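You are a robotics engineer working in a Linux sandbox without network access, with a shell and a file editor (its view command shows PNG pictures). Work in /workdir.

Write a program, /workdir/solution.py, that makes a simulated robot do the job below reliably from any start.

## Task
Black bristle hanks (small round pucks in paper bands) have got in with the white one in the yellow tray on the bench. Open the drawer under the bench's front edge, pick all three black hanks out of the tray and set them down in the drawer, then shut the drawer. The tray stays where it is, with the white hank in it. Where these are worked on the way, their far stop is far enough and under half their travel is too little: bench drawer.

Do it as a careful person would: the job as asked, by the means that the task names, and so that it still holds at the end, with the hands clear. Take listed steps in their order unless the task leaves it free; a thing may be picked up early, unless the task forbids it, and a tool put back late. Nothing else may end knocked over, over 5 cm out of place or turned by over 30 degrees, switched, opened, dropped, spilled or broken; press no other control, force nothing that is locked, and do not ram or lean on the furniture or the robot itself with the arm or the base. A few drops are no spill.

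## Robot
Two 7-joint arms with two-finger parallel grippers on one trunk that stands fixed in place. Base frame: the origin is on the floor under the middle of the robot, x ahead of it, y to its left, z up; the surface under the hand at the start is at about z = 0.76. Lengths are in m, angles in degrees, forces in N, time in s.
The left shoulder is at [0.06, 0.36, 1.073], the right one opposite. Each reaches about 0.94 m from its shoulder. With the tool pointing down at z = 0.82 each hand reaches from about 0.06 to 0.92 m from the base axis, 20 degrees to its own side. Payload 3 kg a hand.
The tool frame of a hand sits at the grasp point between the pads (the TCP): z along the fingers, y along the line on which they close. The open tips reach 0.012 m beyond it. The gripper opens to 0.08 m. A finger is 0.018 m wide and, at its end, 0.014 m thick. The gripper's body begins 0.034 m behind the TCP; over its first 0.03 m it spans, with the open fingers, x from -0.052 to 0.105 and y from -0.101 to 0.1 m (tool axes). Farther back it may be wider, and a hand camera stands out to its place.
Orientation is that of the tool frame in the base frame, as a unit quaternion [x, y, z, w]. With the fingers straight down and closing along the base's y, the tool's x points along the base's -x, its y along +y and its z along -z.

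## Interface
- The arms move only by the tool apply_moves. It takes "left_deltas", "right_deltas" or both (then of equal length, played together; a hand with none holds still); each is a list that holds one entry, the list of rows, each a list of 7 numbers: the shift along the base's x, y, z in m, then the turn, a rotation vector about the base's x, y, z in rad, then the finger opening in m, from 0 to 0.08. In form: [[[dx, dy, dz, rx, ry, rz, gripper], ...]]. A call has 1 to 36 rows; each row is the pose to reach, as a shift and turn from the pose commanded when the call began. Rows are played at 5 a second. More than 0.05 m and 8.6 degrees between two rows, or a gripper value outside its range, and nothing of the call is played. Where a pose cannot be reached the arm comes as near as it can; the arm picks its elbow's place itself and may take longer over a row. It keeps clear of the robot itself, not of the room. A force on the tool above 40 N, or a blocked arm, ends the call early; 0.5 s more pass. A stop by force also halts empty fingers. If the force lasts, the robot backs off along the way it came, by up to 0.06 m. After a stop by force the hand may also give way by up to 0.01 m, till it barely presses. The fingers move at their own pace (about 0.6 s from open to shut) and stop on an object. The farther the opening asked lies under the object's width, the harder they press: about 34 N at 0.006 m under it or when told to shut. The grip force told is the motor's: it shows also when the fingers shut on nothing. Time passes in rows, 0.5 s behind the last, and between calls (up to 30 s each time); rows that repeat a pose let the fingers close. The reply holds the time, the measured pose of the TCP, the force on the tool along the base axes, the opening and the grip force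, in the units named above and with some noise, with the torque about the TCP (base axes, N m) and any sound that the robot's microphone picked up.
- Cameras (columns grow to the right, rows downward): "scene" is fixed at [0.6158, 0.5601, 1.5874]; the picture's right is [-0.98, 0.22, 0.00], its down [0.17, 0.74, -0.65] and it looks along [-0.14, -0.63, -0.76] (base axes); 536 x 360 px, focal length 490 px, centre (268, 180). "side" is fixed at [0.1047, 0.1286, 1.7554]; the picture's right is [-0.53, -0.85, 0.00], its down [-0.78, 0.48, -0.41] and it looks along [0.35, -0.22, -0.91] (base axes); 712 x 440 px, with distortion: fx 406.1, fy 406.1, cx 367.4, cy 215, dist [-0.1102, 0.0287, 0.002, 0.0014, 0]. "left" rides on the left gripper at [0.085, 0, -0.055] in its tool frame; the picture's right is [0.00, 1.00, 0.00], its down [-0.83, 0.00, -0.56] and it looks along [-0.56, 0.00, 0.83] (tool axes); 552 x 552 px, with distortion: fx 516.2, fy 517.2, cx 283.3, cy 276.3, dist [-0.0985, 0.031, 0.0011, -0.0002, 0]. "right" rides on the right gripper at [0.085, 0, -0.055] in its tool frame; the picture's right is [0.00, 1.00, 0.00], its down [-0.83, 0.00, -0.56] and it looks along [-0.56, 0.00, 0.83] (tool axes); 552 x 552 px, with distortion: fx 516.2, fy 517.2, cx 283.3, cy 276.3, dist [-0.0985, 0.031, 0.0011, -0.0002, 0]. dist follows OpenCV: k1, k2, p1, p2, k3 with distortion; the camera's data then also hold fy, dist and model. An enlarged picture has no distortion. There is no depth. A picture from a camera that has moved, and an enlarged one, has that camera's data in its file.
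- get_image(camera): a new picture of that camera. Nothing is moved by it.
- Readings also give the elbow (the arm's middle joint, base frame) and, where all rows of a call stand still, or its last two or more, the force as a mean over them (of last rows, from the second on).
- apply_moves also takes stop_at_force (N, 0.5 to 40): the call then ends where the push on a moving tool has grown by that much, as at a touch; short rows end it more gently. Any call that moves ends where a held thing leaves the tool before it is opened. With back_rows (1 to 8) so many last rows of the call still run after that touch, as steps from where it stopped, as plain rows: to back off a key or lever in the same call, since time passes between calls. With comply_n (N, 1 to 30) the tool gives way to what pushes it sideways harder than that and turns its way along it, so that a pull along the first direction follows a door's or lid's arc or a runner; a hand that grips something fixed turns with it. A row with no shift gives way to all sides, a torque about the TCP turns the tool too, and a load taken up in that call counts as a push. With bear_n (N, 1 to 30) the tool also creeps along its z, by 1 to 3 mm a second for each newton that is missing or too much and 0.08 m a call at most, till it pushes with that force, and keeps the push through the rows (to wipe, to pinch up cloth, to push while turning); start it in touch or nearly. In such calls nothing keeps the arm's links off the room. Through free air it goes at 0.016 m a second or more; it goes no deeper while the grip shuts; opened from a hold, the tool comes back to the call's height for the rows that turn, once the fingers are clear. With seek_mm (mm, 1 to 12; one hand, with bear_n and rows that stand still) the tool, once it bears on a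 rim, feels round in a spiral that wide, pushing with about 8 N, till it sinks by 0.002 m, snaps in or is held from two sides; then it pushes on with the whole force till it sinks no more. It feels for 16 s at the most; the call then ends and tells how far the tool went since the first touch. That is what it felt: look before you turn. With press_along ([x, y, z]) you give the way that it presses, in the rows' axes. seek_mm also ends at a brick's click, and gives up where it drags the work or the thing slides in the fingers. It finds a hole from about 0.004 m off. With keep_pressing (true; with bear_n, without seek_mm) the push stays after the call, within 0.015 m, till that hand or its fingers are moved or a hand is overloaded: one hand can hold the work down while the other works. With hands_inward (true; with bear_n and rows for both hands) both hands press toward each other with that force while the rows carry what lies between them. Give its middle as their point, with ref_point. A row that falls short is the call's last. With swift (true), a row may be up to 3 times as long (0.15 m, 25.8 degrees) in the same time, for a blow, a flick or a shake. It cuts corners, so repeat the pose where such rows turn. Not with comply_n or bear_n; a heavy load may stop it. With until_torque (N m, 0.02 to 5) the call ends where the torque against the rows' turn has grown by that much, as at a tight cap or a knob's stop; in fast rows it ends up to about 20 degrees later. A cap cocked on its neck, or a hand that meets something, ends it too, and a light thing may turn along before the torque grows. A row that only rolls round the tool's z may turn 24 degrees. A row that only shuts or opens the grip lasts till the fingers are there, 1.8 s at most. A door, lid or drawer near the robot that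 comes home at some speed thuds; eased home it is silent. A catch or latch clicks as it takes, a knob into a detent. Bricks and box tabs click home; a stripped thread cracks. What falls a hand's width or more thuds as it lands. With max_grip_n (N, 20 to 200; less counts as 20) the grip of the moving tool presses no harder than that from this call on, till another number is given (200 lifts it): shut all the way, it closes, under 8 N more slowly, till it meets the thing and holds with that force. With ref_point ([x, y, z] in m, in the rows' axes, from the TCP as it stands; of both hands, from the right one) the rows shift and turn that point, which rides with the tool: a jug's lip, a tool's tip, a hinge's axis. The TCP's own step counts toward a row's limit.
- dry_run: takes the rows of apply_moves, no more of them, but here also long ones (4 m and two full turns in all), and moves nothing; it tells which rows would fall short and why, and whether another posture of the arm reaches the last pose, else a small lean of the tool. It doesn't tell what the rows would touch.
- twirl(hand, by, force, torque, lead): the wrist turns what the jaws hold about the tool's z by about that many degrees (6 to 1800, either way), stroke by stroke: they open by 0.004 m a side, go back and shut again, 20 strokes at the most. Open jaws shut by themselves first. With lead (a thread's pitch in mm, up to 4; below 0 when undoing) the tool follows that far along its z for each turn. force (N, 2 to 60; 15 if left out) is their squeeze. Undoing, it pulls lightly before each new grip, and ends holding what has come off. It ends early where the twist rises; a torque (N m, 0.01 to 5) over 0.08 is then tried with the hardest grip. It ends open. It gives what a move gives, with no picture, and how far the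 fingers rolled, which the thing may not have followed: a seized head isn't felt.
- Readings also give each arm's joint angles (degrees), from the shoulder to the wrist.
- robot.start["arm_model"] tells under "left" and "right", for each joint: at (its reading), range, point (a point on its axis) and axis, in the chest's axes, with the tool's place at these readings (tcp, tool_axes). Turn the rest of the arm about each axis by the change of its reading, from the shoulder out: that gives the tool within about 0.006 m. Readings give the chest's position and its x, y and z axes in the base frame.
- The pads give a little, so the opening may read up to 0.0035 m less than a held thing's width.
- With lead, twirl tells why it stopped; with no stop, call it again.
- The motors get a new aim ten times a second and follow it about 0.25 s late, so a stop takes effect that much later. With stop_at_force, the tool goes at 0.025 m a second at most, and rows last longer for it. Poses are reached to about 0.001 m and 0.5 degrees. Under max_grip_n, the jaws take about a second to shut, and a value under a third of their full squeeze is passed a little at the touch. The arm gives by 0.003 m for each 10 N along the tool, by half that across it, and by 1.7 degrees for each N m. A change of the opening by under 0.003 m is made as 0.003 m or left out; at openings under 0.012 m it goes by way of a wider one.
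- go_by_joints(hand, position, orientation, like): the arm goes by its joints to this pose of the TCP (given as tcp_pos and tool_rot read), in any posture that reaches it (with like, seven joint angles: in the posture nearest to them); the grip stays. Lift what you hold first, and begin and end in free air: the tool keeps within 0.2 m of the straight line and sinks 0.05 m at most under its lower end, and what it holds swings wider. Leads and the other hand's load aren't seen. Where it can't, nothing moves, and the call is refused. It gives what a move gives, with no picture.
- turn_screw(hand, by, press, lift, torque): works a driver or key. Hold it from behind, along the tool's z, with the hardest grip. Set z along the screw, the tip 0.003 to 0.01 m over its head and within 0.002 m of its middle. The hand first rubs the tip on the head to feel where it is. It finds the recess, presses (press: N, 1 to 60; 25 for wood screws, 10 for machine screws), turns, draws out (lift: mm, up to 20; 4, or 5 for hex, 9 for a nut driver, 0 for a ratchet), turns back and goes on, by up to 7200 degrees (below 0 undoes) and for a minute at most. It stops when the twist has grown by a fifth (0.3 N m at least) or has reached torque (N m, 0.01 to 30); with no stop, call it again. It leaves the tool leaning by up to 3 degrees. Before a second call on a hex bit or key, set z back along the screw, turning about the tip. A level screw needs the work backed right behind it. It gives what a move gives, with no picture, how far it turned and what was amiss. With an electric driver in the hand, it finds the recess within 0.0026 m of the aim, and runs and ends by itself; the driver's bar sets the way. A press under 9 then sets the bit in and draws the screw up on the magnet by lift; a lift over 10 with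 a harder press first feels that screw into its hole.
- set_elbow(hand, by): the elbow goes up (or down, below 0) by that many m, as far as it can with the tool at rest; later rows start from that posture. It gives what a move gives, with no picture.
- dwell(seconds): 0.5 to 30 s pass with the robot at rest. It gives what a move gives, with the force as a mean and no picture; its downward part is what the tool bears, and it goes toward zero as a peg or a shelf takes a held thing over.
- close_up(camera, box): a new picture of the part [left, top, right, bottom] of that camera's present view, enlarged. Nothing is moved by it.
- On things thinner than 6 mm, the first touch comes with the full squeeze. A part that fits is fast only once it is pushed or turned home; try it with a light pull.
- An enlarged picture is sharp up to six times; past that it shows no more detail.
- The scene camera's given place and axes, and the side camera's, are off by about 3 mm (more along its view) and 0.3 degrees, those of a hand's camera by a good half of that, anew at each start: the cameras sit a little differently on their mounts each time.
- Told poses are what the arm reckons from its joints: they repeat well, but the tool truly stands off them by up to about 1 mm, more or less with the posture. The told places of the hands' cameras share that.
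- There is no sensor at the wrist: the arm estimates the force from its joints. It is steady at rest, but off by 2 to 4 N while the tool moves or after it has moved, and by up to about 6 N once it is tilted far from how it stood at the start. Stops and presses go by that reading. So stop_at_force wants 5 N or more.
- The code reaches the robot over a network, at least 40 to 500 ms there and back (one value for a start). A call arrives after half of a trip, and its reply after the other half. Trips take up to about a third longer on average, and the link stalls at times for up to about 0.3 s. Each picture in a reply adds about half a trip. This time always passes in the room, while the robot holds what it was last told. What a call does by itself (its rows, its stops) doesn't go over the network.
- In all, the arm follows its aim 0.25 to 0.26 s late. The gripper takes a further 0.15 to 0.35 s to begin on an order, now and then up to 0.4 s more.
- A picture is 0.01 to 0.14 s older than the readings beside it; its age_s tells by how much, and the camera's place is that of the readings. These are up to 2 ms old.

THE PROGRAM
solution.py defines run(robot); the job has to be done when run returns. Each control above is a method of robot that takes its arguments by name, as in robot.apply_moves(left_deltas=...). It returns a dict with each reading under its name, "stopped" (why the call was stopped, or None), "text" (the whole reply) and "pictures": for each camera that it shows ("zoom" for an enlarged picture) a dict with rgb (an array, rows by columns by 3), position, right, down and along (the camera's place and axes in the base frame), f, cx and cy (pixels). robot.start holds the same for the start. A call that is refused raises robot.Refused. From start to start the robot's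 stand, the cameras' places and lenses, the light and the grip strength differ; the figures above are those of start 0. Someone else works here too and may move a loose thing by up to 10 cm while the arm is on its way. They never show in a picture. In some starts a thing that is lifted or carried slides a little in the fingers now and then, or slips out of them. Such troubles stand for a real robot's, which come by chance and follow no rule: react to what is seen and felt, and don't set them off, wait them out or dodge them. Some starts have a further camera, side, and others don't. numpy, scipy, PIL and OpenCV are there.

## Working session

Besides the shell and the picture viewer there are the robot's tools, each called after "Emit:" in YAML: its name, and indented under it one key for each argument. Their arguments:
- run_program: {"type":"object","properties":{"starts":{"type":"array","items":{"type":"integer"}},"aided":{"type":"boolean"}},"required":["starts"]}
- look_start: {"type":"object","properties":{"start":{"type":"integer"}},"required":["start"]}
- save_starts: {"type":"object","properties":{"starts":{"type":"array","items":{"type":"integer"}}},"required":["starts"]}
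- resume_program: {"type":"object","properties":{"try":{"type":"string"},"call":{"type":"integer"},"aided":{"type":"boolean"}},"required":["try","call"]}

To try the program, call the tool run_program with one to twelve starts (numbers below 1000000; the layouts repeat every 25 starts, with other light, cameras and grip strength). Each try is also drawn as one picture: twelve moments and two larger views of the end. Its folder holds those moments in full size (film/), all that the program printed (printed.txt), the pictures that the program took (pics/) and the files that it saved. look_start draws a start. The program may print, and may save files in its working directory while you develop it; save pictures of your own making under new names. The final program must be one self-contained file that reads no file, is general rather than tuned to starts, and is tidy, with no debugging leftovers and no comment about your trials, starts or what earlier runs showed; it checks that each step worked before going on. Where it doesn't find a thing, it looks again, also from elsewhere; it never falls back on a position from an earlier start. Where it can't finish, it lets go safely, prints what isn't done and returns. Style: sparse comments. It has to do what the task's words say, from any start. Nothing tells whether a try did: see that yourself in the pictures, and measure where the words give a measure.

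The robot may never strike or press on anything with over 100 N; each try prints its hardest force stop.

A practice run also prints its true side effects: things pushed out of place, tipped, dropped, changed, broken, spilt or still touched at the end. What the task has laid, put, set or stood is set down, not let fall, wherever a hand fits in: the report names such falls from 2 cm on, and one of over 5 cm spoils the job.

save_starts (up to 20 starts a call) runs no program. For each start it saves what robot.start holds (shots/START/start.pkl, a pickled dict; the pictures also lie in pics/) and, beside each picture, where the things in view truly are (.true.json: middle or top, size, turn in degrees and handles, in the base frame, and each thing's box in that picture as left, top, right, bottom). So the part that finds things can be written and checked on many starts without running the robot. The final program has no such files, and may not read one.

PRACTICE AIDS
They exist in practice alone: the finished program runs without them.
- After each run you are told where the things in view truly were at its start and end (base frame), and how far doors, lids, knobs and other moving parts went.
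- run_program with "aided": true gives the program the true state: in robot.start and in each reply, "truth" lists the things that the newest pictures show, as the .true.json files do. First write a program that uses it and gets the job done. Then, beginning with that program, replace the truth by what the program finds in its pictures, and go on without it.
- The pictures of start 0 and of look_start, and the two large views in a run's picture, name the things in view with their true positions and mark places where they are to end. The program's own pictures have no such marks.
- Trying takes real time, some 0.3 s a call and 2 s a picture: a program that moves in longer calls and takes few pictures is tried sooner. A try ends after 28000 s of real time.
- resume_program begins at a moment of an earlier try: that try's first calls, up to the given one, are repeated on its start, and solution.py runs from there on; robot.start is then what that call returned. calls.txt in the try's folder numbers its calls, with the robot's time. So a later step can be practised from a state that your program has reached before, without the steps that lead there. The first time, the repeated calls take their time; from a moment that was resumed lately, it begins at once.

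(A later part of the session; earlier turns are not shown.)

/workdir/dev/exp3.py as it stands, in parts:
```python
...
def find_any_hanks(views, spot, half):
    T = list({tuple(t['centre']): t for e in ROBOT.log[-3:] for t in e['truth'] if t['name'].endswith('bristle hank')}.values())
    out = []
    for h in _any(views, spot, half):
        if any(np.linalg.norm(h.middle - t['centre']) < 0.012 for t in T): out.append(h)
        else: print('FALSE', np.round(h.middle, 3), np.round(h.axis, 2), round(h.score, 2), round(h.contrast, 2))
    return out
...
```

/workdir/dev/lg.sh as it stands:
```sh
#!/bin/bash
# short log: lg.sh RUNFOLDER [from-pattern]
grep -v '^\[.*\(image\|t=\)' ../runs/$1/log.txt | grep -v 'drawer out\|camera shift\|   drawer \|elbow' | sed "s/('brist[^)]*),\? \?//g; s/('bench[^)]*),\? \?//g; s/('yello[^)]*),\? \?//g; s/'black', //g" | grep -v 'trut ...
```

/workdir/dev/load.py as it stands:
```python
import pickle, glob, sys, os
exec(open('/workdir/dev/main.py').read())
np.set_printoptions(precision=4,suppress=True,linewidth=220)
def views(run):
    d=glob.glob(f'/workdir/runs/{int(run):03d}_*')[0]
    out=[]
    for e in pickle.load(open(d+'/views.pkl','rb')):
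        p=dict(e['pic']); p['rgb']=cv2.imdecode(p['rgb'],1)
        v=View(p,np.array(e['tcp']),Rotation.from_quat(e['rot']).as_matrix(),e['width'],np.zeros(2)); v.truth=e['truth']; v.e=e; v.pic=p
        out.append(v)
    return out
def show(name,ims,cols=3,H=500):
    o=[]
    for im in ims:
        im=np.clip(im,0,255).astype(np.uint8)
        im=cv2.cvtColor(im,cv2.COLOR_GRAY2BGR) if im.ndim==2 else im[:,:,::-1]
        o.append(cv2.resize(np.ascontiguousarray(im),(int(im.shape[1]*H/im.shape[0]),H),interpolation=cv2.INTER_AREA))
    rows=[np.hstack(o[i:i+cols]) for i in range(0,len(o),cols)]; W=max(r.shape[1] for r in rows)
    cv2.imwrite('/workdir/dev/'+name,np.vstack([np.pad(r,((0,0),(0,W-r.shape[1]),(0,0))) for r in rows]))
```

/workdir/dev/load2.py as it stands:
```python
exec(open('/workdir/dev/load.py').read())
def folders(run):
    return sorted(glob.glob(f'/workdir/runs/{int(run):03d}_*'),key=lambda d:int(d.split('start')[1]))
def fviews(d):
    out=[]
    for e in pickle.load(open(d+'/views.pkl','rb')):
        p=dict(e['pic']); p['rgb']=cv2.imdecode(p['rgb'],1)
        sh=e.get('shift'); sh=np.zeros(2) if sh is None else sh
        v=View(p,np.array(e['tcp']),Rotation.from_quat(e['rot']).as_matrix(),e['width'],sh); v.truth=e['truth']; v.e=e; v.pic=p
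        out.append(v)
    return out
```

Emit:
run_program:
  starts: [41,42,43,44,45,51]
  aided: true

```text
start 41: the program ran to its end; ended at 860 s after 336 calls; force stops 1, the hardest at 40 N; side effects: black hank/cap tipped; picture: runs/016_start41/film.png
truly, at the start (base frame, m): bench drawer middle [0.708, -0.07, 0.669], slid to 0.0 (shut 0.0, open 0.25); black bristle hank middle [0.755, -0.056, 0.778], turned -90.0 degrees; black bristle hank middle [0.755, 0.028, 0.778], turned -90.0 degrees; black bristle hank middle [0.855, -0.056, 0.778], turned -90.0 degrees; paper band middle [0.755, 0.028, 0.778], turned -90.0 degrees; paper band middle [0.755, -0.056, 0.778], turned -90.0 degrees; yellow hank tray middle [0.803, -0.014, 0.782], turned -90.0 degrees; bristle hank middle [0.855, 0.028, 0.778], turned -90.0 degrees; paper band middle [0.855, 0.028, 0.778], turned -90.0 degrees
truly, at the end (base frame, m): bench drawer middle [0.708, -0.07, 0.669], slid to 0.0 (shut 0.0, open 0.25); black bristle hank middle [0.746, -0.034, 0.79], turned -13.0 degrees; black bristle hank middle [0.824, -0.014, 0.778], turned 89.0 degrees; black bristle hank middle [0.86, -0.059, 0.778], turned -91.0 degrees
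truly, parts that move: bench drawer slides from 0 (shut) to 250 (open) mm: 0 at the start, 0 to 243.5 on the way, 0 at the end; blue rod lock knob turns from 0 (shut) to 120 (open) degrees: -0 at the start, -0 to -0 on the way, -0 at the end; taped feeder weight slides from 50 (shut) to 158 (open) mm: 49.4 at the start, 49.4 to 49.4 on the way, 49.4 at the end; black feeder lever turns from 0 (shut) to 8 (open) degrees: -0 at the start, -0 to -0 on the way, -0 at the end; white clamp lever turns from 0 (shut) to 60 (open) degrees: 0 at the start, 0 to 0 on the way, 0 at the end; picker slide slides from 0 (shut) to 22 (open) mm: -0 at the start, -0 to -0 on the way, -0 at the end
FALSE [ 0.882 -0.126  0.787] [ 0.02 -0.96  0.28] 0.63 -0.42
FALSE [ 0.883 -0.124  0.794] [ 0.02 -0.96  0.27] 0.62 -0.41
Not done: moving all black hanks into the drawer: only 0 of 3 are seen lying in the drawer.
cpu 74.3

start 42: the program ran to its end; ended at 550 s after 205 calls; force stops 0; side effects: black hank/cap tipped; black hank was dropped, not set down; black bristle hank was let fall 11 cm into its place; picture: runs/016_start42/film.png
truly, at the start (base frame, m): bench drawer middle [0.708, -0.07, 0.669], slid to 0.0 (shut 0.0, open 0.25); black bristle hank middle [0.755, -0.056, 0.778], turned -90.0 degrees; black bristle hank middle [0.755, 0.028, 0.778], turned -90.0 degrees; black bristle hank middle [0.855, -0.056, 0.778], turned -90.0 degrees; paper band middle [0.755, 0.028, 0.778], turned -90.0 degrees; paper band middle [0.755, -0.056, 0.778], turned -90.0 degrees; yellow hank tray middle [0.803, -0.014, 0.782], turned -90.0 degrees; dotted arm cloth middle [0.91, -0.292, 0.766], its own corners [[0.847, -0.159, 0.763], [0.875, -0.431, 0.763], [0.88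, -0.432, 0.769], [0.853, -0.161, 0.769]], 53% lying open; bristle hank middle [0.855, 0.028, 0.778], turned -90.0 degrees; paper band middle [0.855, 0.028, 0.778], turned -90.0 degrees; bristle hank middle [0.9, 0.322, 0.774], turned -20.0 degrees; paper band middle [0.9, 0.322, 0.774], turned -20.0 degrees; paper band middle [0.855, -0.056, 0.778], turned -90.0 degrees
truly, at the end (base frame, m): bench drawer middle [0.708, -0.07, 0.669], slid to -0.0 (shut 0.0, open 0.25); black bristle hank middle [0.706, -0.159, 0.662], turned -106.0 degrees; black bristle hank middle [0.684, 0.02, 0.662], turned -109.0 degrees; black bristle hank middle [0.775, -0.046, 0.662], turned -83.0 degrees
truly, parts that move: bench drawer slides from 0 (shut) to 250 (open) mm: 0 at the start, 0 to 243.9 on the way, -0 at the end; blue rod lock knob turns from 0 (shut) to 120 (open) degrees: -0 at the start, -0 to -0 on the way, -0 at the end; taped feeder weight slides from 50 (shut) to 158 (open) mm: 49.4 at the start, 49.4 to 49.4 on the way, 49.4 at the end; black feeder lever turns from 0 (shut) to 8 (open) degrees: -0 at the start, -0 to -0 on the way, -0 at the end; picker slide slides from 0 (shut) to 22 (open) mm: -0 at the start, -0 to -0 on the way, -0 at the end; white clamp lever turns from 0 (shut) to 60 (open) degrees: 0 at the start, 0 to 0 on the way, 0 at the end
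FALSE [ 0.729 -0.101  0.78 ] [-0.01  0.87  0.5 ] 0.66 -0.61
FALSE [ 0.758 -0.104  0.785] [-0.01  0.87  0.5 ] 0.65 -0.75
FALSE [0.339 0.043 0.67 ] [-0.97 -0.01  0.26] 0.67 -0.2
FALSE [ 0.34  -0.034  0.672] [-0.97  0.01  0.26] 0.65 -0.13
FALSE [0.338 0.073 0.666] [-0.97  0.01  0.25] 0.65 -0.17
FALSE [0.34  0.003 0.672] [-0.97 -0.01  0.25] 0.65 -0.12
FALSE [ 0.343 -0.202  0.685] [-0.97  0.01  0.25] 0.67 -0.12
FALSE [ 0.341 -0.126  0.675] [-0.97  0.01  0.26] 0.66 -0.19
FALSE [ 0.339 -0.17   0.668] [-0.97  0.01  0.25] 0.66 -0.14
FALSE [ 0.36  -0.167  0.691] [-0.98  0.    0.18] 0.62 -0.18
FALSE [ 0.337 -0.099  0.666] [-0.98  0.01  0.17] 0.62 -0.2
FALSE [ 0.342 -0.213  0.679] [-0.97  0.01  0.25] 0.67 -0.22
FALSE [ 0.339 -0.174  0.669] [-0.97  0.01  0.25] 0.66 -0.13
FALSE [ 0.339 -0.138  0.668] [-0.97  0.01  0.25] 0.65 -0.17
FALSE [ 0.34  -0.107  0.67 ] [-0.97 -0.01  0.25] 0.64 -0.22
FALSE [0.34  0.067 0.674] [-0.97 -0.01  0.25] 0.67 -0.2
FALSE [0.341 0.037 0.679] [-0.96 -0.01  0.26] 0.66 -0.15
FALSE [ 0.339 -0.03   0.67 ] [-0.97  0.01  0.26] 0.65 -0.1
FALSE [0.337 0.009 0.667] [-0.98 -0.    0.18] 0.64 -0.08
cpu 39.9

start 43: the program ran to its end; ended at 857 s after 370 calls; force stops 0; side effects: black hank/cap tipped; picture: runs/016_start43/film.png
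truly, at the start (base frame, m): bench drawer middle [0.658, -0.02, 0.669], slid to 0.0 (shut 0.0, open 0.25); black bristle hank middle [0.705, -0.006, 0.778], turned -90.0 degrees; black bristle hank middle [0.705, 0.078, 0.778], turned -90.0 degrees; black bristle hank middle [0.805, -0.006, 0.778], turned -90.0 degrees; paper band middle [0.705, 0.078, 0.778], turned -90.0 degrees; paper band middle [0.705, -0.006, 0.778], turned -90.0 degrees; yellow hank tray middle [0.753, 0.036, 0.782], turned -90.0 degrees; bristle hank middle [0.805, 0.078, 0.778], turned -90.0 degrees; paper band middle [0.805, 0.078, 0.778], turned -90.0 degrees; paper band middle [0.805, -0.006, 0.778], turned -90.0 degrees; blue rod lock knob middle [0.969, 0.314, 0.996], turned to -0.0 degrees (shut 0.0, open 120.0)
truly, at the end (base frame, m): bench drawer middle [0.658, -0.02, 0.669], slid to -0.0 (shut 0.0, open 0.25); black bristle hank middle [0.719, -0.009, 0.778], turned 115.0 degrees; black bristle hank middle [0.663, -0.017, 0.791], turned -92.0 degrees; black bristle hank middle [0.806, -0.006, 0.778], turned -90.0 degrees
truly, parts that move: bench drawer slides from 0 (shut) to 250 (open) mm: 0 at the start, 0 to 241.6 on the way, -0 at the end; blue rod lock knob turns from 0 (shut) to 120 (open) degrees: -0 at the start, -0 to -0 on the way, -0 at the end; taped feeder weight slides from 50 (shut) to 158 (open) mm: 49.4 at the start, 49.4 to 49.4 on the way, 49.4 at the end; black feeder lever turns from 0 (shut) to 8 (open) degrees: -0 at the start, -0 to -0 on the way, -0 at the end; white clamp lever turns from 0 (shut) to 60 (open) degrees: 0 at the start, 0 to 0 on the way, 0 at the end; picker slide slides from 0 (shut) to 22 (open) mm: -0 at the start, -0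 to -0 on the way, -0 at the end
as much as was asked; the commanded pose now lies on the row's line, as far along as the tool got
Moving a hank: stopped in row 3 (right hand): the force on the tool changed by as much as was asked; the commanded pose now lies on the row's line, as far along as the tool got
Moving a hank: stopped in row 3 (right hand): the force on the tool changed by as much as was asked; the commanded pose now lies on the row's line, as far along as the tool got
Moving a hank: stopped in row 3 (right hand): the force on the tool changed by as much as was asked; the commanded pose now lies on the row's line, as far along as the tool got
Moving a hank: stopped in row 3 (right hand): the force on the tool changed by as much as was asked; the commanded pose now lies on the row's line, as far along as the tool got
Moving a hank: stopped in row 3 (right hand): the force on the tool changed by as much as was asked; the commanded pose now lies on the row's line, as far along as the tool got
Moving a hank: stopped in row 3 (right hand): the force on the tool changed by as much as was asked; the commanded pose now lies on the row's line, as far along as the tool got
Moving a hank: stopped in row 3 (right hand): the force on the tool changed by as much as was asked; the commanded pose now lies on the row's line, as far along as the tool got
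Moving a hank: stopped in row 3 (right hand): the force on the tool changed by as much as was asked; the commanded pose now lies on the row's line, as far along as the tool got
Moving a hank: stopped in row 3 (right hand): the force on the tool changed by as much as was asked; the commanded pose now lies on the row's line, as far along as the tool got
Moving a hank: stopped in row 3 (right hand): the force on the tool changed by as much as was asked; the commanded pose now lies on the row's line, as far along as the tool got
Moving a hank: stopped in row 3 (right hand): the force on the tool changed by as much as was asked; the commanded pose now lies on the row's line, as far along as the tool got
Moving a hank: stopped in row 3 (right hand): the force on the tool changed by as much as was asked; the commanded pose now lies on the row's line, as far along as the tool got
Moving a hank: stopped in row 3 (right hand): the force on the tool changed by as much as was asked; the commanded pose now lies on the row's line, as far along as the tool got
Not done: moving all black hanks into the drawer: only 0 of 3 are seen lying in the drawer.
cpu 72.9

start 44: the program ran to its end; ended at 470 s after 176 calls; force stops 0; side effects: none; picture: runs/016_start44/film.png
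truly, at the start (base frame, m): bench drawer middle [0.708, -0.07, 0.669], slid to 0.0 (shut 0.0, open 0.25); black bristle hank middle [0.755, -0.056, 0.778], turned -90.0 degrees; black bristle hank middle [0.755, 0.028, 0.778], turned -90.0 degrees; black bristle hank middle [0.855, -0.056, 0.778], turned -90.0 degrees; paper band middle [0.755, 0.028, 0.778], turned -90.0 degrees; paper band middle [0.755, -0.056, 0.778], turned -90.0 degrees
truly, at the end (base frame, m): bench drawer middle [0.708, -0.07, 0.669], slid to 0.0 (shut 0.0, open 0.25); black bristle hank middle [0.678, -0.067, 0.662], turned -150.0 degrees; black bristle hank middle [0.763, -0.006, 0.662], turned 28.0 degrees; black bristle hank middle [0.655, -0.127, 0.675], turned 143.0 degrees
truly, parts that move: bench drawer slides from 0 (shut) to 250 (open) mm: 0 at the start, 0 to 243.2 on the way, 0 at the end; black feeder lever turns from 0 (shut) to 8 (open) degrees: -0 at the start, -0 to -0 on the way, -0 at the end; picker slide slides from 0 (shut) to 22 (open) mm: -0 at the start, -0 to -0 on the way, -0 at the end; white clamp lever turns from 0 (shut) to 60 (open) degrees: 0 at the start, 0 to 0 on the way, 0 at the end; clamp jaw slides from 0 (shut) to 8 (open) mm: 0 at the start, 0 to 0 on the way, 0 at the end
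FALSE [ 0.342 -0.201  0.673] [-0.97  0.01  0.26] 0.68 -0.27
FALSE [ 0.341 -0.126  0.668] [-0.97  0.01  0.26] 0.66 -0.22
FALSE [ 0.359 -0.177  0.684] [-0.99 -0.    0.13] 0.63 -0.3
FALSE [ 0.36  -0.228  0.679] [-0.98  0.01  0.2 ] 0.63 -0.37
FALSE [ 0.36  -0.142  0.68 ] [-0.98  0.01  0.2 ] 0.63 -0.31
FALSE [ 0.341 -0.202  0.673] [-0.97 -0.    0.26] 0.68 -0.27
FALSE [ 0.341 -0.13   0.668] [-0.97 -0.    0.25] 0.66 -0.2
FALSE [ 0.359 -0.18   0.683] [-0.99 -0.    0.12] 0.64 -0.32
FALSE [ 0.359 -0.226  0.679] [-0.98  0.02  0.19] 0.63 -0.41
FALSE [ 0.341 -0.202  0.672] [-0.97  0.02  0.26] 0.69 -0.25
FALSE [ 0.341 -0.171  0.669] [-0.97  0.01  0.26] 0.66 -0.25
FALSE [ 0.34  -0.134  0.665] [-0.97  0.02  0.26] 0.66 -0.48
FALSE [ 0.361 -0.165  0.687] [-0.98  0.01  0.19] 0.64 -0.38
FALSE [ 0.359 -0.223  0.681] [-0.98  0.    0.2 ] 0.64 -0.51
FALSE [ 0.358 -0.097  0.666] [-0.98  0.03  0.21] 0.62 -0.66
FALSE [0.342 0.058 0.673] [-0.97  0.01  0.26] 0.67 -0.18
FALSE [ 0.341 -0.041  0.668] [-0.97  0.01  0.24] 0.66 -0.15
FALSE [0.34  0.025 0.667] [-0.97  0.01  0.26] 0.65 -0.17
FALSE [ 0.36  -0.02   0.678] [-0.98  0.02  0.2 ] 0.63 -0.22
FALSE [ 0.733 -0.101  0.774] [-0.    0.87  0.49] 0.64 -0.48
Not done: moving all black hanks into the drawer: only 2 of 3 are seen lying in the drawer.
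cpu 33.4

start 45: the program ran to its end; ended at 611 s after 247 calls; force stops 0; side effects: black hank was dropped, not set down; black hank was dropped, not set down; black hank was dropped, not set down; black bristle hank was let fall 12 cm into its place; picture: runs/016_start45/film.png
truly, at the start (base frame, m): bench drawer middle [0.658, -0.02, 0.669], slid to 0.0 (shut 0.0, open 0.25); black bristle hank middle [0.705, -0.006, 0.778], turned -90.0 degrees; black bristle hank middle [0.705, 0.078, 0.778], turned -90.0 degrees; black bristle hank middle [0.805, -0.006, 0.778], turned -90.0 degrees; paper band middle [0.705, 0.078, 0.778], turned -90.0 degrees; paper band middle [0.705, -0.006, 0.778], turned -90.0 degrees; yellow hank tray middle [0.753, 0.036, 0.782], turned -90.0 degrees; bristle hank middle [0.805, 0.078, 0.778], turned -90.0 degrees; paper band middle [0.805, 0.078, 0.778], turned -90.0 degrees; dotted arm cloth middle [0.86, -0.242, 0.766], its own corners [[0.797, -0.109, 0.763], [0.825, -0.381, 0.763], [0.83, -0.382, 0.769], [0.803, -0.111, 0.769]], 53% lying open
truly, at the end (base frame, m): bench drawer middle [0.658, -0.02, 0.669], slid to -0.0 (shut 0.0, open 0.25); black bristle hank middle [0.757, 0.022, 0.662], turned -91.0 degrees; black bristle hank middle [0.738, -0.038, 0.662], turned -89.0 degrees; black bristle hank middle [0.642, -0.133, 0.662], turned 76.0 degrees
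truly, parts that move: bench drawer slides from 0 (shut) to 250 (open) mm: 0 at the start, 0 to 241.7 on the way, -0 at the end; taped feeder weight slides from 50 (shut) to 158 (open) mm: 49.4 at the start, 49.4 to 49.4 on the way, 49.4 at the end; black feeder lever turns from 0 (shut) to 8 (open) degrees: -0 at the start, -0 to -0 on the way, -0 at the end; picker slide slides from 0 (shut) to 22 (open) mm: -0 at the start, -0 to -0 on the way, -0 at the end; white clamp lever turns from 0 (shut) to 60 (open) degrees: 0 at the start, 0 to 0 on the way, 0 at the end; clamp jaw slides from 0 (shut) to 8 (open) mm: 0 at the start, 0 to 0 on the way, 0 at the end
FALSE [ 0.294 -0.132  0.667] [-0.97  0.02  0.25] 0.67 -0.26
FALSE [ 0.294 -0.173  0.668] [-0.97  0.    0.25] 0.67 -0.45
FALSE [ 0.295 -0.083  0.67 ] [-0.97  0.01  0.25] 0.65 -0.26
FALSE [ 0.314 -0.158  0.684] [-0.98  0.01  0.19] 0.64 -0.48
Moving a hank: the hank met no floor
FALSE [0.295 0.099 0.671] [-0.97  0.01  0.25] 0.67 -0.28
FALSE [0.294 0.007 0.668] [-0.97  0.    0.24] 0.66 -0.17
FALSE [0.295 0.06  0.676] [-0.98 -0.02  0.18] 0.63 -0.14
FALSE [ 0.298 -0.152  0.681] [-0.97  0.    0.24] 0.66 -0.23
FALSE [ 0.295 -0.083  0.671] [-0.97  0.01  0.25] 0.65 -0.27
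FALSE [ 0.295 -0.175  0.669] [-0.97  0.    0.24] 0.65 -0.47
FALSE [ 0.296 -0.115  0.673] [-0.97  0.01  0.24] 0.64 -0.22
Moving a hank: stopped in row 4 (right hand): the held thing left the tool; the commanded pose is now the measured one
FALSE [0.295 0.116 0.671] [-0.97  0.    0.25] 0.67 -0.27
FALSE [0.294 0.01  0.666] [-0.97 -0.    0.25] 0.65 -0.2
FALSE [0.294 0.081 0.675] [-0.98 -0.01  0.18] 0.65 -0.23
FALSE [ 0.295 -0.17   0.671] [-0.97  0.    0.26] 0.66 -0.46
FALSE [ 0.293 -0.112  0.666] [-0.98  0.01  0.17] 0.65 -0.25
FALSE [ 0.314 -0.158  0.685] [-0.98  0.03  0.18] 0.64 -0.47
FALSE [ 0.313 -0.125  0.685] [-0.99 -0.    0.11] 0.63 -0.33
FALSE [ 0.293 -0.076  0.667] [-0.98 -0.01  0.18] 0.63 -0.27
FALSE [0.295 0.116 0.672] [-0.97  0.01  0.25] 0.67 -0.28
FALSE [0.294 0.011 0.668] [-0.97  0.    0.26] 0.65 -0.19
FALSE [0.294 0.079 0.673] [-0.98 -0.01  0.18] 0.63 -0.22
cpu 46.1

start 51: the program ran to its end; ended at 709 s after 308 calls; force stops 0; side effects: black hank was dropped, not set down; black hank was dropped, not set down; black bristle hank was let fall 15 cm into its place; picture: runs/016_start51/film.png
truly, at the start (base frame, m): bench drawer middle [0.658, 0.03, 0.669], slid to 0.0 (shut 0.0, open 0.25); black bristle hank middle [0.705, 0.044, 0.778], turned -90.0 degrees; black bristle hank middle [0.705, 0.128, 0.778], turned -90.0 degrees; black bristle hank middle [0.805, 0.044, 0.778], turned -90.0 degrees; paper band middle [0.705, 0.128, 0.778], turned -90.0 degrees; bristle hank middle [0.85, 0.422, 0.774], turned -20.0 degrees; paper band middle [0.85, 0.422, 0.774], turned -20.0 degrees; bristle hank middle [0.805, 0.128, 0.778], turned -90.0 degrees; paper band middle [0.805, 0.128, 0.778], turned -90.0 degrees; yellow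 hank tray middle [0.753, 0.086, 0.782], turned -90.0 degrees; paper band middle [0.705, 0.044, 0.778], turned -90.0 degrees; black feeder lever middle [0.922, 0.364, 0.831], turned to -0.0 degrees (shut 0.0, open 8.0); blue rod lock knob middle [0.969, 0.364, 0.996], turned to -0.0 degrees (shut 0.0, open 120.0); bristle hank middle [0.868, 0.485, 0.774], turned -90.0 degrees; paper band middle [0.868, 0.485, 0.774], turned -90.0 degrees; paper band middle [0.805, 0.044, 0.778], turned -90.0 degrees
truly, at the end (base frame, m): bench drawer middle [0.658, 0.03, 0.669], slid to -0.0 (shut 0.0, open 0.25); black bristle hank middle [0.623, -0.065, 0.662], turned 63.0 degrees; black bristle hank middle [0.698, 0.032, 0.662], turned -91.0 degrees; black bristle hank middle [0.701, 0.101, 0.662], turned -120.0 degrees
truly, parts that move: bench drawer slides from 0 (shut) to 250 (open) mm: 0 at the start, 0 to 244 on the way, -0 at the end; black feeder lever turns from 0 (shut) to 8 (open) degrees: -0 at the start, -0 to -0 on the way, -0 at the end; blue rod lock knob turns from 0 (shut) to 120 (open) degrees: -0 at the start, -0 to -0 on the way, -0 at the end; taped feeder weight slides from 50 (shut) to 158 (open) mm: 49.4 at the start, 49.4 to 49.4 on the way, 49.4 at the end; picker slide slides from 0 (shut) to 22 (open) mm: -0 at the start, -0 to -0 on the way, -0 at the end; white clamp lever turns from 0 (shut) to 60 (open) degrees: 0 at the start, 0 to 0 on the way, 0 at the end; clamp jaw slides from 0 (shut) to 8 (open) mm: 0 at the start, 0 to 0 on the way, 0 at the end
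FALSE [ 0.309 -0.104  0.68 ] [-0.98 -0.    0.19] 0.64 -0.31
FALSE [ 0.291 -0.076  0.676] [-0.97 -0.    0.25] 0.63 -0.3
FALSE [ 0.289 -0.127  0.67 ] [-0.96 -0.01  0.26] 0.63 -0.41
FALSE [ 0.29  -0.128  0.671] [-0.97 -0.01  0.25] 0.65 -0.43
FALSE [ 0.309 -0.105  0.68 ] [-0.98 -0.01  0.2 ] 0.65 -0.32
FALSE [ 0.29  -0.075  0.672] [-0.97 -0.    0.26] 0.64 -0.37
Moving a hank: stopped in row 3 (left hand): the force on the tool changed by as much as was asked; the commanded pose now lies on the row's line, as far along as the tool got
FALSE [0.863 0.047 0.783] [ 0.83 -0.02  0.56] 0.63 -0.42
Moving a hank: stopped in row 3 (left hand): the force on the tool changed by as much as was asked; the commanded pose now lies on the row's line, as far along as the tool got
FALSE [0.867 0.044 0.775] [0.81 0.02 0.59] 0.64 -0.39
Moving a hank: stopped in row 2 (left hand): the force on the tool changed by as much as was asked; the commanded pose now lies on the row's line, as far along as the tool got
FALSE [0.864 0.045 0.781] [0.81 0.01 0.59] 0.63 -0.41
Moving a hank: stopped in row 2 (left hand): the force on the tool changed by as much as was asked; the commanded pose now lies on the row's line, as far along as the tool got
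FALSE [0.864 0.057 0.782] [0.81 0.01 0.58] 0.63 -0.46
Moving a hank: stopped in row 2 (left hand): the force on the tool changed by as much as was asked; the commanded pose now lies on the row's line, as far along as the tool got
FALSE [0.864 0.04  0.782] [0.81 0.01 0.59] 0.62 -0.43
Moving a hank: stopped in row 2 (left hand): the force on the tool changed by as much as was asked; the commanded pose now lies on the row's line, as far along as the tool got
FALSE [0.865 0.094 0.781] [0.81 0.   0.58] 0.62 -0.48
FALSE [0.864 0.048 0.782] [0.81 0.02 0.58] 0.62 -0.44
Moving a hank: stopped in row 2 (left hand): the force on the tool changed by as much as was asked; the commanded pose now lies on the row's line, as far along as the tool got
FALSE [0.865 0.039 0.781] [0.81 0.02 0.58] 0.63 -0.43
FALSE [0.29  0.052 0.673] [-0.97 -0.    0.25] 0.65 -0.27
FALSE [0.291 0.134 0.674] [-0.97 -0.    0.26] 0.65 -0.32
cpu 57.3
```

```bash
cd /workdir/dev; sed -i "s/print('FALSE'/print(' FALSE'/" exp3.py; ./lg.sh 016_start41 260 | grep -v "FALSE\|found\|set-down\|inspect" | awk '/ drop/{c++} c>=3' | head -42; echo; ./lg.sh 016_start43 260 | grep -v "FALSE\|found\|set-down\|inspect"  | awk '/ drop/{c++} c>=3' | head -26
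```

```text
(no output)
```

```bash
cd /workdir/dev; cat > lg.sh <<'EOF'
#!/bin/bash
grep -v '^\[.*\(image\|t=\)' ../runs/$1/log.txt | grep -v 'drawer out\|camera shift\|   drawer \|elbow\|FALSE\|found\|inspect\|deliberate' | sed "s/('brist[^)]*),\? \?//g; s/('bench[^)]*),\? \?//g; s/('yello[^)]*),\? \?//g; s/'black', //g; s/(\[[^]]*\], 0\.[0-9]*),\? \?//g; s/the force on the tool changed.*/force/; s/^ *//" | grep -v 'truth \[\]' | cut -c1-${2:-260}
EOF
./lg.sh 016_start41 | head -60; echo; ./lg.sh 016_start43 | head -36
```

```text
truth [(0.755, -0.056, 0.778, 0), (0.755, 0.028, 0.778, 0), (0.855, -0.056, 0.778, 0), ]
hanks [([0.7554, 0.028, 0.778], -0.71), ([0.7552, -0.0558, 0.778], -0.57), ([0.8551, -0.056, 0.778], -0.45)]
grasp right 50.0 -8.0 -8 room 0.007352776825428009
set-down [ 0.463 -0.161  0.662] 35.0 room 0.0135 tilt -8.0
drop hank
truth [(0.744, -0.037, 0.791, 90)]
hanks [([0.7554, 0.0281, 0.778], -0.77), ([0.8551, -0.056, 0.778], -0.45), ([0.7438, -0.0372, 0.7902], -0.81, [-0.18, -0.98, 0.01])]
grasp right 50.0 4.0 4 room 0.006783663295209408
set-down [ 0.483 -0.161  0.662] -40.0 room 0.0133 tilt 4.0
drop tilt_tray
truth [(0.829, -0.018, 0.791, 40), (0.859, -0.058, 0.778, 0)]
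hanks [([0.8588, -0.0584, 0.778], -0.32), ([0.8294, -0.0195, 0.791], -0.8, [-0.46, 0.4, 0.79]), ([0.7436, -0.0367, 0.79], -0.86, [0.17, 0.98, 0.0])]
grasp right 80.0 32.0 -58 room -0.001453746808692813
set-down [ 0.423 -0.146  0.672] 5.0 room 0.0125 tilt -32.0
nudge [0.004 0.025 0.   ] 5.0 0.0 room 0.034903282566949856
hanks [([0.8587, -0.0582, 0.778], -0.32), ([0.8296, -0.02, 0.7911], -0.79, [-0.46, 0.41, 0.79]), ([0.7442, -0.0366, 0.7901], -0.84, [-0.18, -0.98, 0.01])]
grasp right 80.0 32.0 -57 room -0.0014361038338392973
set-down [ 0.423 -0.146  0.672] 5.0 room 0.0127 tilt -32.0
nudge [ 0.005  0.025 -0.   ] 5.0 0.0 room 0.03419111771769534
truth [(0.829, -0.018, 0.791, 39)]
hanks [([0.8592, -0.0583, 0.778], -0.33), ([0.8293, -0.0191, 0.7904], -0.78, [-0.44, 0.37, 0.82]), ([0.7447, -0.0368, 0.7904], -0.81, [-0.18, -0.98, 0.03])]
grasp right 80.0 32.0 -57 room -0.0014484419953078032
set-down [ 0.423 -0.146  0.672] 5.0 room 0.013 tilt -32.0
nudge [ 0.005  0.025 -0.   ] 5.0 0.0 room 0.03382803558779035
truth [(0.744, -0.036, 0.791, 90)]
hanks [([0.8592, -0.0583, 0.778], -0.32), ([0.8296, -0.0196, 0.7909], -0.78, [-0.44, 0.41, 0.8]), ([0.7444, -0.0359, 0.7901], -0.86, [-0.17, -0.99, 0.01])]
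grasp right 80.0 32.0 -58 room -0.0013293519150465727
set-down [ 0.423 -0.146  0.672] 5.0 room 0.0126 tilt -32.0
nudge [ 0.004  0.025 -0.   ] 5.0 0.0 room 0.03404456783897647
hanks [([0.8593, -0.0584, 0.778], -0.32), ([0.83, -0.0191, 0.7911], -0.76, [-0.46, 0.41, 0.79]), ([0.7449, -0.0375, 0.7903], -0.91, [0.18, 0.98, 0.02])]
grasp right 80.0 32.0 -59 room -0.0013939037453383207
set-down [ 0.423 -0.146  0.672] 5.0 room 0.0122 tilt -32.0
nudge [0.004 0.025 0.   ] 5.0 0.0 room 0.034091134078134466
truth [(0.745, -0.036, 0.791, 90)]
hanks [([0.8593, -0.0585, 0.778], -0.33), ([0.8298, -0.0193, 0.7908], -0.79, [-0.43, 0.42, 0.8]), ([0.7448, -0.0351, 0.79], -0.83, [-0.18, -0.98, 0.0])]
grasp right 80.0 32.0 -58 room -0.0014633431565016508
set-down [ 0.423 -0.146  0.672] 5.0 room 0.0126 tilt -32.0
nudge [ 0.004  0.025 -0.   ] 5.0 0.0 room 0.0330891123622159
truth [(0.745, -0.035, 0.791, 90)]
hanks [([0.8591, -0.0583, 0.778], -0.32), ([0.8295, -0.019, 0.7908], -0.78, [-0.43, 0.42, 0.8]), ([0.7452, -0.0348, 0.79], -0.79, [-0.17, -0.99, 0.0])]
grasp right 80.0 32.0 -58 room -0.0014730587136000395
set-down [ 0.423 -0.146  0.672] 5.0 room 0.0125 tilt -32.0
nudge [ 0.004  0.025 -0.   ] 5.0 0.0 room 0.03265320975031316
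truth [(0.746, -0.036, 0.791, 90)]
hanks [([0.8593, -0.0583, 0.778], -0.33), ([0.8295, -0.0191, 0.7909], -0.77, [-0.43, 0.42, 0.8]), ([0.7454, -0.0354, 0.7901], -0.89, [-0.17, -0.99, 0.01])]
grasp right 80.0 32.0 -58 room -0.0013571276795119047
set-down [ 0.423 -0.146  0.672] 5.0 room 0.0127 tilt -32.0
nudge [ 0.004  0.025 -0.   ] 5.0 0.0 room 0.03275793836975893
truth [(0.746, -0.035, 0.791, 90), (0.829, -0.018, 0.791, 38)]
hanks [([0.859, -0.0583, 0.778], -0.34), ([0.8297, -0.0191, 0.7903], -0.77, [-0.4, 0.41, 0.82]), ([0.7459, -0.0347, 0.7902], -0.84, [-0.16, -0.99, 0.02])]
grasp right 80.0 32.0 -57 room -0.0013477697502821684
set-down [ 0.423 -0.146  0.672] 5.0 room 0.0128 tilt -32.0
nudge [ 0.004  0.025 -0.   ] 5.0 0.0 room 0.03226600871610075
hanks [([0.8596, -0.0584, 0.778], -0.34), ([0.8294, -0.0189, 0.7905], -0.77, [-0.39, 0.43, 0.82]), ([0.7454, -0.0349, 0.7901], -0.9, [-0.16, -0.99, 0.01])]
grasp right 80.0 32.0 -58 room -0.0013023510109633207
set-down [ 0.423 -0.146  0.672] 5.0 room 0.0126 tilt -32.0
nudge [ 0.004  0.025 -0.   ] 5.0 0.0 room 0.03268743892791115
truth [(0.746, -0.034, 0.791, 90)]
hanks [([0.8595, -0.0582, 0.778], -0.33), ([0.8294, -0.0186, 0.7904], -0.76, [-0.4, 0.41, 0.82]), ([0.7458, -0.0339, 0.7903], -0.83, [-0.15, -0.99, 0.03])]
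grasp right 80.0 32.0 -57 room -0.0014588132034987211

truth [(0.705, -0.006, 0.778, 0), (0.705, 0.078, 0.778, 0), (0.805, -0.006, 0.778, 0), ]
hanks [([0.7065, 0.0775, 0.778], -0.73), ([0.7065, -0.0057, 0.778], -0.57), ([0.806, -0.006, 0.778], -0.47)]
grasp right 50.0 -12.0 -12 room 0.007806993089616299
set-down [ 0.406 -0.095  0.662] 5.0 room 0.0122 tilt -12.0
drop hank
truth [(0.717, -0.009, 0.778, 180)]
hanks [([0.7064, 0.0778, 0.778], -0.73), ([0.7183, -0.0086, 0.778], -0.58), ([0.8059, -0.0059, 0.778], -0.46)]
grasp right -50.0 -12.0 -12 room 0.007792424410581589
set-down [ 0.406 -0.095  0.662] 5.0 room 0.0122 tilt -12.0
Moving a hank: stopped in row 5 (right hand): the held thing left the tool; the commanded pose is now the measured one
hanks [([0.7183, -0.0088, 0.778], -0.58), ([0.7067, 0.0781, 0.778], -0.72), ([0.806, -0.0058, 0.778], -0.46)]
grasp right -50.0 -12.0 -12 room 0.007412119768559933
set-down [0.406 0.055 0.662] 5.0 room 0.0122 tilt -12.0
drop hank
truth [(0.662, -0.017, 0.791, 90), (0.718, -0.009, 0.778, 180)]
hanks [([0.7194, -0.0089, 0.778], -0.72), ([0.8057, -0.0058, 0.778], -0.46), ([0.6642, -0.0162, 0.7906], -1.25, [1.0, -0.01, 0.04])]
grasp right 0.0 -28.0 60 room 0.005775987170636654
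set-down [ 0.446 -0.125  0.672] -40.0 room 0.0122 tilt 32.0
confirm 0.84 [-0.     -0.0046  0.0093]
Moving a hank: stopped in row 3 (right hand): force
hanks [([0.7194, -0.009, 0.778], -0.72), ([0.8059, -0.006, 0.778], -0.46), ([0.6619, -0.015, 0.7905], -0.35, [1.0, 0.01, 0.04])]
grasp right 180.0 24.0 -64 room 0.004991724155843258
set-down [0.386 0.07  0.674] -25.0 room 0.0134 tilt -32.0
confirm 0.72 [-0.0016 -0.0018  0.0006]
Moving a hank: stopped in row 3 (right hand): force
truth [(0.663, -0.017, 0.791, 90)]
hanks [([0.8059, -0.0059, 0.778], -0.46), ([0.7196, -0.0088, 0.778], -0.72), ([0.6623, -0.0151, 0.7907], -0.35, [1.0, 0.01, 0.05])]
grasp right 0.0 -28.0 59 room 0.005549396388232708
set-down [ 0.446 -0.125  0.672] -40.0 room 0.0128 tilt 32.0
confirm 0.82 [0.0012 0.0019 0.0113]
Moving a hank: stopped in row 3 (right hand): force
truth [(0.663, -0.018, 0.791, 90)]
hanks [([0.7195, -0.0087, 0.778], -0.71), ([0.8059, -0.0057, 0.778], -0.46), ([0.6619, -0.0149, 0.7904], -0.35, [1.0, 0.01, 0.03])]
grasp right 180.0 24.0 -64 room 0.005318044684827328
set-down [0.386 0.07  0.674] -25.0 room 0.0134 tilt -32.0
confirm 0.73 [-0.0007 -0.0018  0.0008]
```

```bash
cd /workdir/dev; grep -B2 "STOP" ../runs/016_start43/log.txt | grep -A2 -B0 "stop_at_force': 9" | grep STOP | head -4 | cut -c1-200;  grep -A5 "   confirm" ../runs/016_start43/log.txt | head -4 | cut -c1-220; echo; ./lg.sh 016_start51 | sed -n '20,60p' | grep -v set-down; grep "stop_at_force': 9" ../runs/016_start51/log.txt | grep STOP | cut -c1-160; python3 - <<'EOF'
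exec(open('load2.py').read())
V=fviews('/workdir/runs/016_start43')
import re
L=open('/workdir/runs/016_start43/log.txt').read().split('\n')
idx=[int(L[i-1].split('#')[1]) if '#' in L[i-1] else int(L[i-2].split('#')[1]) for i,l in enumerate(L) if l.startswith('   confirm')][:2]
ims=[V[i].rgb for i in idx]
V=fviews('/workdir/runs/016_start51')
L=open('/workdir/runs/016_start51/log.txt').read().split('\n')
idx=[int(L[i-1].split('#')[1]) if '#' in L[i-1] else int(L[i-2].split('#')[1]) for i,l in enumerate(L) if l.startswith('   confirm')][-3:-2]
ims+=[V[i].rgb for i in idx]
show('m.png',ims,3,400)
EOF
```

```text
[67] t=142.0 r n=5 {} p=[0.7067, 0.0779, 0.8401] F=[-1.0, 0.7, -2.3] w=0.0462 g=0.1 q=[31, 62, 0, 54, 12, 65, 76] STOP stopped in row 5 (right hand): the held thing left the tool; the commanded pose i
[106] t=222.8 r n=5 {'stop_at_force': 9} p=[0.6688, -0.0161, 0.8193] F=[0.7, 3.6, 1.0] w=0.066 g=0.0 q=[0, 87, 75, 44, -58, 102, 44] STOP stopped in row 3 (right hand): the force on the tool changed b
[123] t=258.4 r n=5 {'stop_at_force': 9} p=[0.6694, -0.0148, 0.8193] F=[0.0, 0.8, 2.4] w=0.066 g=0.0 q=[11, 64, 27, 57, -13, 83, -146] STOP stopped in row 3 (right hand): the force on the tool changed
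[140] t=301.5 r n=5 {'stop_at_force': 9} p=[0.6691, -0.0139, 0.8193] F=[-1.0, 1.1, 0.3] w=0.066 g=0.0 q=[2, 84, 67, 42, -51, 101, 42] STOP stopped in row 3 (right hand): the force on the tool changed 
   confirm 0.84 [-0.     -0.0046  0.0093]
[105] t=221.0 r n=4 {} p=[0.6688, -0.0159, 0.8388] F=[-1.6, 0.9, 0.2] w=0.066 g=0.0 q=[0, 86, 77, 45, -59, 104, 45] 
[106] t=222.8 r n=5 {'stop_at_force': 9} p=[0.6688, -0.0161, 0.8193] F=[0.7, 3.6, 1.0] w=0.066 g=0.0 q=[0, 87, 75, 44, -58, 102, 44] STOP stopped in row 3 (right hand): the force on the tool changed by as much as was ask
Moving a hank: stopped in row 3 (right hand): the force on the tool changed by as much as was asked; the commanded pose now lies on the row's line, as far along as the tool got

drop drop
truth [(0.6, -0.004, 0.774, 0)]
hanks [([0.38, -0.0628, 0.662], -0.68), ([0.4544, 0.0329, 0.662], -0.66), ([0.5997, -0.0028, 0.774], -0.56)]
grasp left -0.0 0.0 0 room 0.008000016212463379
drop hank
truth [(0.703, 0.15, 0.778, 180)]
hanks [([0.3797, -0.063, 0.662], -0.68), ([0.4542, 0.0328, 0.662], -0.65), ([0.703, 0.1508, 0.778], -0.84)]
grasp left -55.0 -4.0 -4 room 0.002857159124687314
Moving a hank: stopped in row 3 (left hand): force
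truth [(0.704, 0.15, 0.778, 180)]
hanks [([0.38, -0.0635, 0.662], -0.68), ([0.4545, 0.0324, 0.662], -0.65), ([0.7039, 0.1509, 0.778], -0.83)]
grasp left 55.0 0.0 0 room 0.0017949447501450777
Moving a hank: stopped in row 3 (left hand): force
hanks [([0.4543, 0.0322, 0.662], -0.65), ([0.3796, -0.0637, 0.662], -0.68), ([0.7036, 0.1505, 0.778], -0.83), ]
grasp left 20.0 0.0 0 room 0.0011189982760697603
Moving a hank: stopped in row 2 (left hand): force
hanks [([0.3797, -0.0636, 0.662], -0.68), ([0.4543, 0.0323, 0.662], -0.66), ([0.7037, 0.1508, 0.778], -0.84)]
grasp left -20.0 0.0 0 room 0.001350651727989316
Moving a hank: stopped in row 2 (left hand): force
truth [(0.705, 0.15, 0.778, 180)]
hanks [([0.38, -0.0634, 0.662], -0.68), ([0.4545, 0.0323, 0.662], -0.66), ([0.7047, 0.1506, 0.778], -0.84), ]
grasp left -155.0 0.0 0 room 0.0017974332440644503
Moving a hank: stopped in row 2 (left hand): force
hanks [([0.3797, -0.0633, 0.662], -0.68), ([0.4542, 0.0326, 0.662], -0.66), ([0.7048, 0.1504, 0.778], -0.84)]
grasp left -125.0 0.0 0 room 0.0017020211089402437
Moving a hank: stopped in row 2 (left hand): force
hanks [([0.3799, -0.0634, 0.662], -0.68), ([0.4546, 0.0325, 0.662], -0.66), ([0.7049, 0.1506, 0.778], -0.84)]
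grasp left -200.0 0.0 0 room 0.0014851794112473726
Moving a hank: stopped in row 2 (left hand): force
truth [(0.706, 0.15, 0.778, 180)]
hanks [([0.38, -0.0631, 0.662], -0.68), ([0.4545, 0.0327, 0.662], -0.66), ([0.7049, 0.1503, 0.778], -0.84)]
grasp left -85.0 0.0 0 room 0.0
[147] t=328.8 l n=5 {'stop_at_force': 9} p=[0.7044, 0.151, 0.8168] F=[0.1, 0.5, 1.4] w=0.066 g=0.3 q=[17, 42, 1, 93, -4, 46, -33] STOP stopped in row 3 (left ha
[163] t=365.4 l n=5 {'stop_at_force': 9} p=[0.705, 0.1501, 0.8169] F=[-0.3, -2.4, 1.2] w=0.066 g=0.3 q=[27, 42, -10, 95, 10, 43, 67] STOP stopped in row 3 (left
[179] t=400.8 l n=5 {'stop_at_force': 9} p=[0.7049, 0.1521, 0.8171] F=[0.6, -0.7, 0.3] w=0.0657 g=0.1 q=[22, 41, -5, 96, 5, 42, 34] STOP stopped in row 2 (left 
[195] t=435.2 l n=5 {'stop_at_force': 9} p=[0.704, 0.1509, 0.8171] F=[-0.7, 0.1, 0.4] w=0.0657 g=0.2 q=[17, 41, 0, 96, 0, 41, -1] STOP stopped in row 2 (left ha
[211] t=466.4 l n=5 {'stop_at_force': 9} p=[0.705, 0.1504, 0.8172] F=[-0.1, 0.1, 0.4] w=0.066 g=0.1 q=[-2, 44, 23, 95, -23, 44, -123] STOP stopped in row 2 (lef
[227] t=501.0 l n=5 {'stop_at_force': 9} p=[0.7052, 0.1503, 0.8171] F=[-0.8, -0.6, 0.5] w=0.066 g=0.2 q=[-3, 45, 25, 95, -25, 45, -92] STOP stopped in row 2 (le
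[243] t=534.8 l n=5 {'stop_at_force': 9} p=[0.7058, 0.1509, 0.817] F=[0.9, -0.7, 0.4] w=0.066 g=0.1 q=[-15, 51, 40, 93, -40, 50, -159] STOP stopped in row 2 (le
```

View /workdir/dev/m.png

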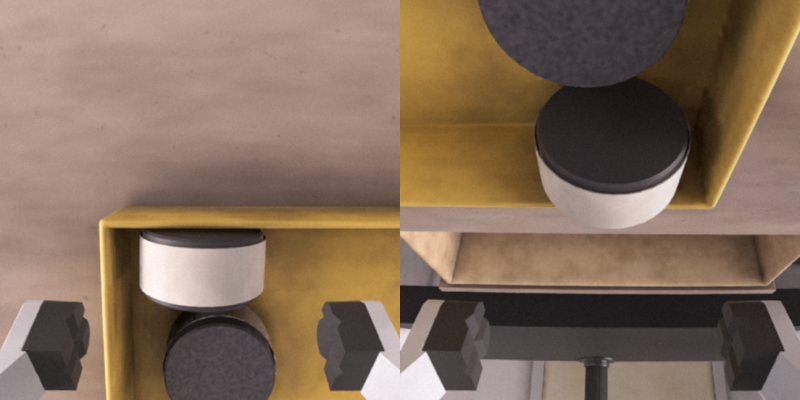

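```bash
cd /workdir/dev; grep "STOP" ../runs/016_start41/log.txt | grep -v "as much as was asked" | cut -c1-330; grep -A3 "   nudge" ../runs/016_start41/log.txt | head -1; grep -m2 "bear_n" -B1 ../runs/016_start41/log.txt | cut -c1-200; for s in 42 44 45; do echo == $s; ./lg.sh 016_start$s 200 | grep -v "^set-down" | awk '/^hanks/{ if ($0 !~ /\], -[0-9.]*, \[/) next } {print}' | cut -c1-200| tr '\n' '|' | sed 's/grasp right/G/g; s/room \(-\?0\.[0-9][0-9][0-9][0-9]\)[0-9]*/\1/g; s/truth//g'; echo; done
```

```text
[328] t=830.7 r n=3 {'max_grip_n': 20, 'comply_n': 6} p=[0.431, -0.0708, 0.6821] F=[0.7, -1.0, -0.5] w=0.0098 g=19.4 q=[28, 43, 16, 135, -132, 57, 77] STOP stopped in row 1 (right hand): the force on the tool passed its limit at 40 N (the readings are from after the stop); the commanded pose is now the measured one
   nudge [0.004 0.025 0.   ] 5.0 0.0 room 0.034903282566949856
[82] t=195.5 r n=4 {'stop_at_force': 5} p=[0.7436, -0.0362, 0.8305] F=[0.7, -0.2, 2.5] w=0.0 g=15.5 q=[26, 54, -1, 69, 1, 55, 20] STOP stopped in row 3 (right hand): the force on the tool changed by a
[83] t=198.2 r n=10 {'bear_n': 4, 'press_along': [0, 0, -1]} p=[0.7478, -0.0113, 0.8346] F=[0.6, -0.6, 3.7] w=0.0 g=15.4 q=[27, 58, -1, 62, 1, 59, 21] 
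--
[97] t=233.4 r n=4 {'stop_at_force': 5} p=[0.7445, -0.0362, 0.8306] F=[-0.1, -1.1, 1.3] w=0.0 g=15.6 q=[24, 55, 1, 69, -1, 55, 20] STOP stopped in row 3 (right hand): the force on the tool changed by 
[98] t=236.2 r n=10 {'bear_n': 4, 'press_along': [0, 0, -1]} p=[0.7492, -0.0111, 0.8345] F=[0.3, -1.1, 4.6] w=0.0 g=15.0 q=[25, 58, 1, 62, -1, 59, 22]  heard: pop
== 42
 [(0.755, -0.056, 0.778, 0), (0.755, 0.028, 0.778, 0), (0.855, -0.056, 0.778, 0), ]|G 50.0 4.0 4 0.0063|drop hank| [(0.756, -0.054, 0.778, 0), (0.814, -0.054, 0.791, 90), (0.856, -0.056, 0.778, 0)]|G 50.0 -8.0 -8 0.0083|touch at [-0.0004 -0.0005  0.    ]| [(0.462, -0.159, 0.662, 0), (0.816, -0.051, 0.791, 90), (0.857, -0.056, 0.778, 0)]|hanks [([0.4623, -0.1582, 0.662], -0.55), ([0.8562, -0.0547, 0.778], -0.36), ([0.8146, -0.0487, 0.7903], -1.07, [-1.0, -0.02, 0.02])]|G -10.0 16.0 -73 0.0030|confirm 0.87 [ 0.0008 -0.0003  0.0019]|touch at [-0.0005 -0.0009 -0.0016]| [(0.441, 0.021, 0.662, 180)]|G 65.0 32.0 32 0.0025|drop drop| [(0.601, -0.102, 0.774, 180)]|G 0.0 0.0 0 0.0080|drop drop| [(0.531, -0.046, 0.662, 180)]| [(0.563, 0.02, 0.662, 180), (0.585, -0.159, 0.662, 0), (0.654, -0.046, 0.662, 180)]| [(0.684, 0.02, 0.662, 180), (0.706, -0.159, 0.662, 0), (0.775, -0.046, 0.662, 180)]|cpu 39.9|
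== 44
 [(0.755, -0.056, 0.778, 0), (0.755, 0.028, 0.778, 0), (0.855, -0.056, 0.778, 0), ]|G 50.0 4.0 4 0.0057|drop drop| [(0.507, -0.111, 0.675, 90)]|hanks [([0.7549, -0.0542, 0.778], -0.63), ([0.8538, -0.0544, 0.778], -0.43), ([0.5062, -0.1098, 0.6741], -1.08, [-1.0, -0.07, 0.01])]|G 185.0 -32.0 58 0.0186|confirm 0.79 [-0.0027 -0.0007 -0.0003]|touch at [ 0.0004  0.0008 -0.0017]| [(0.512, -0.013, 0.662, 0)]|G 50.0 -8.0 -8 0.0080|drop tilt_drawer| [(0.434, -0.067, 0.662, 0), (0.52, -0.006, 0.662, 0)]|G 65.0 28.0 28 0.0046|drop tilt_drawer| [(0.412, -0.127, 0.675, 90)]|Not done: moving all black hanks into the drawer: only 2 of 3 are seen lying in the drawer.| [(0.534, -0.127, 0.675, 90), (0.557, -0.067, 0.662, 0), (0.642, -0.006, 0.662, 0)]| [(0.655, -0.127, 0.675, 90), (0.678, -0.067, 0.662, 0), (0.763, -0.006, 0.662, 0)]|cpu 33.4|
== 45
 [(0.705, -0.006, 0.778, 0), (0.705, 0.078, 0.778, 0), (0.805, -0.006, 0.778, 0), ]|G -50.0 -12.0 -12 0.0077|drop drop| [(0.681, 0.064, 0.778, 0)]|G -20.0 -8.0 -8 0.0078|drop drop| [(0.483, -0.037, 0.662, 0)]|G 50.0 -12.0 -12 0.0076|drop tilt_tray| [(0.685, 0.069, 0.791, 90)]|hanks [([0.4837, -0.0368, 0.662], -0.66), ([0.8052, -0.0053, 0.778], -0.49), ([0.6861, 0.0694, 0.7903], -0.91, [0.7, -0.71, 0.02])]|G -35.0 -20.0 69 0.0056|confirm 0.88 [ 0.0027 -0.0015 -0.0041]|touch at [0.0001 0.0002 0.0159]|Moving a hank: the hank met no floor|touch at [-0.0003 -0.      0.0001]|hanks [([0.4835, -0.0366, 0.662], -0.67), ([0.8056, -0.0055, 0.778], -0.48), ([0.6827, 0.0685, 0.7901], -1.54, [-0.66, 0.75, 0.0])]|G 55.0 12.0 12 0.0041|Moving a hank: stopped in row 4 (right hand): the held thing left the tool; the commanded pose is now the measured one|hanks [([0.4832, -0.0371, 0.662], -0.67), ([0.8058, -0.0054, 0.778], -0.49), ([0.6861, 0.0695, 0.7906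], -0.92, [0.67, -0.74, 0.05])]|G 55.0 12.0 12 0.0041|drop tilt_drawer| [(0.4, -0.133, 0.662, 0), (0.497, -0.038, 0.662, 0)]|hanks [([0.4024, -0.1309, 0.662], -0.62), ([0.4972, -0.0379, 0.662], -0.7), ([0.6828, 0.0689, 0.7905], -1.59, [-0.65, 0.76, 0.04])]|G -50.0 32.0 -56 -0.0014|nudge [ 0.016 -0.019 -0.   ] 5.0 0.0 0.0259| [(0.71, 0.043, 0.778, 0)]|G 0.0 0.0 0 0.0120|drop tilt_strip| [(0.515, 0.023, 0.662, 180), ]| [(0.523, -0.133, 0.662, 0), (0.619, -0.038, 0.662, 0), (0.638, 0.022, 0.662, 180)]| [(0.642, -0.133, 0.662, 0), (0.738, -0.038, 0.662, 0), (0.757, 0.022, 0.662, 180)]|cpu 46.1|
```

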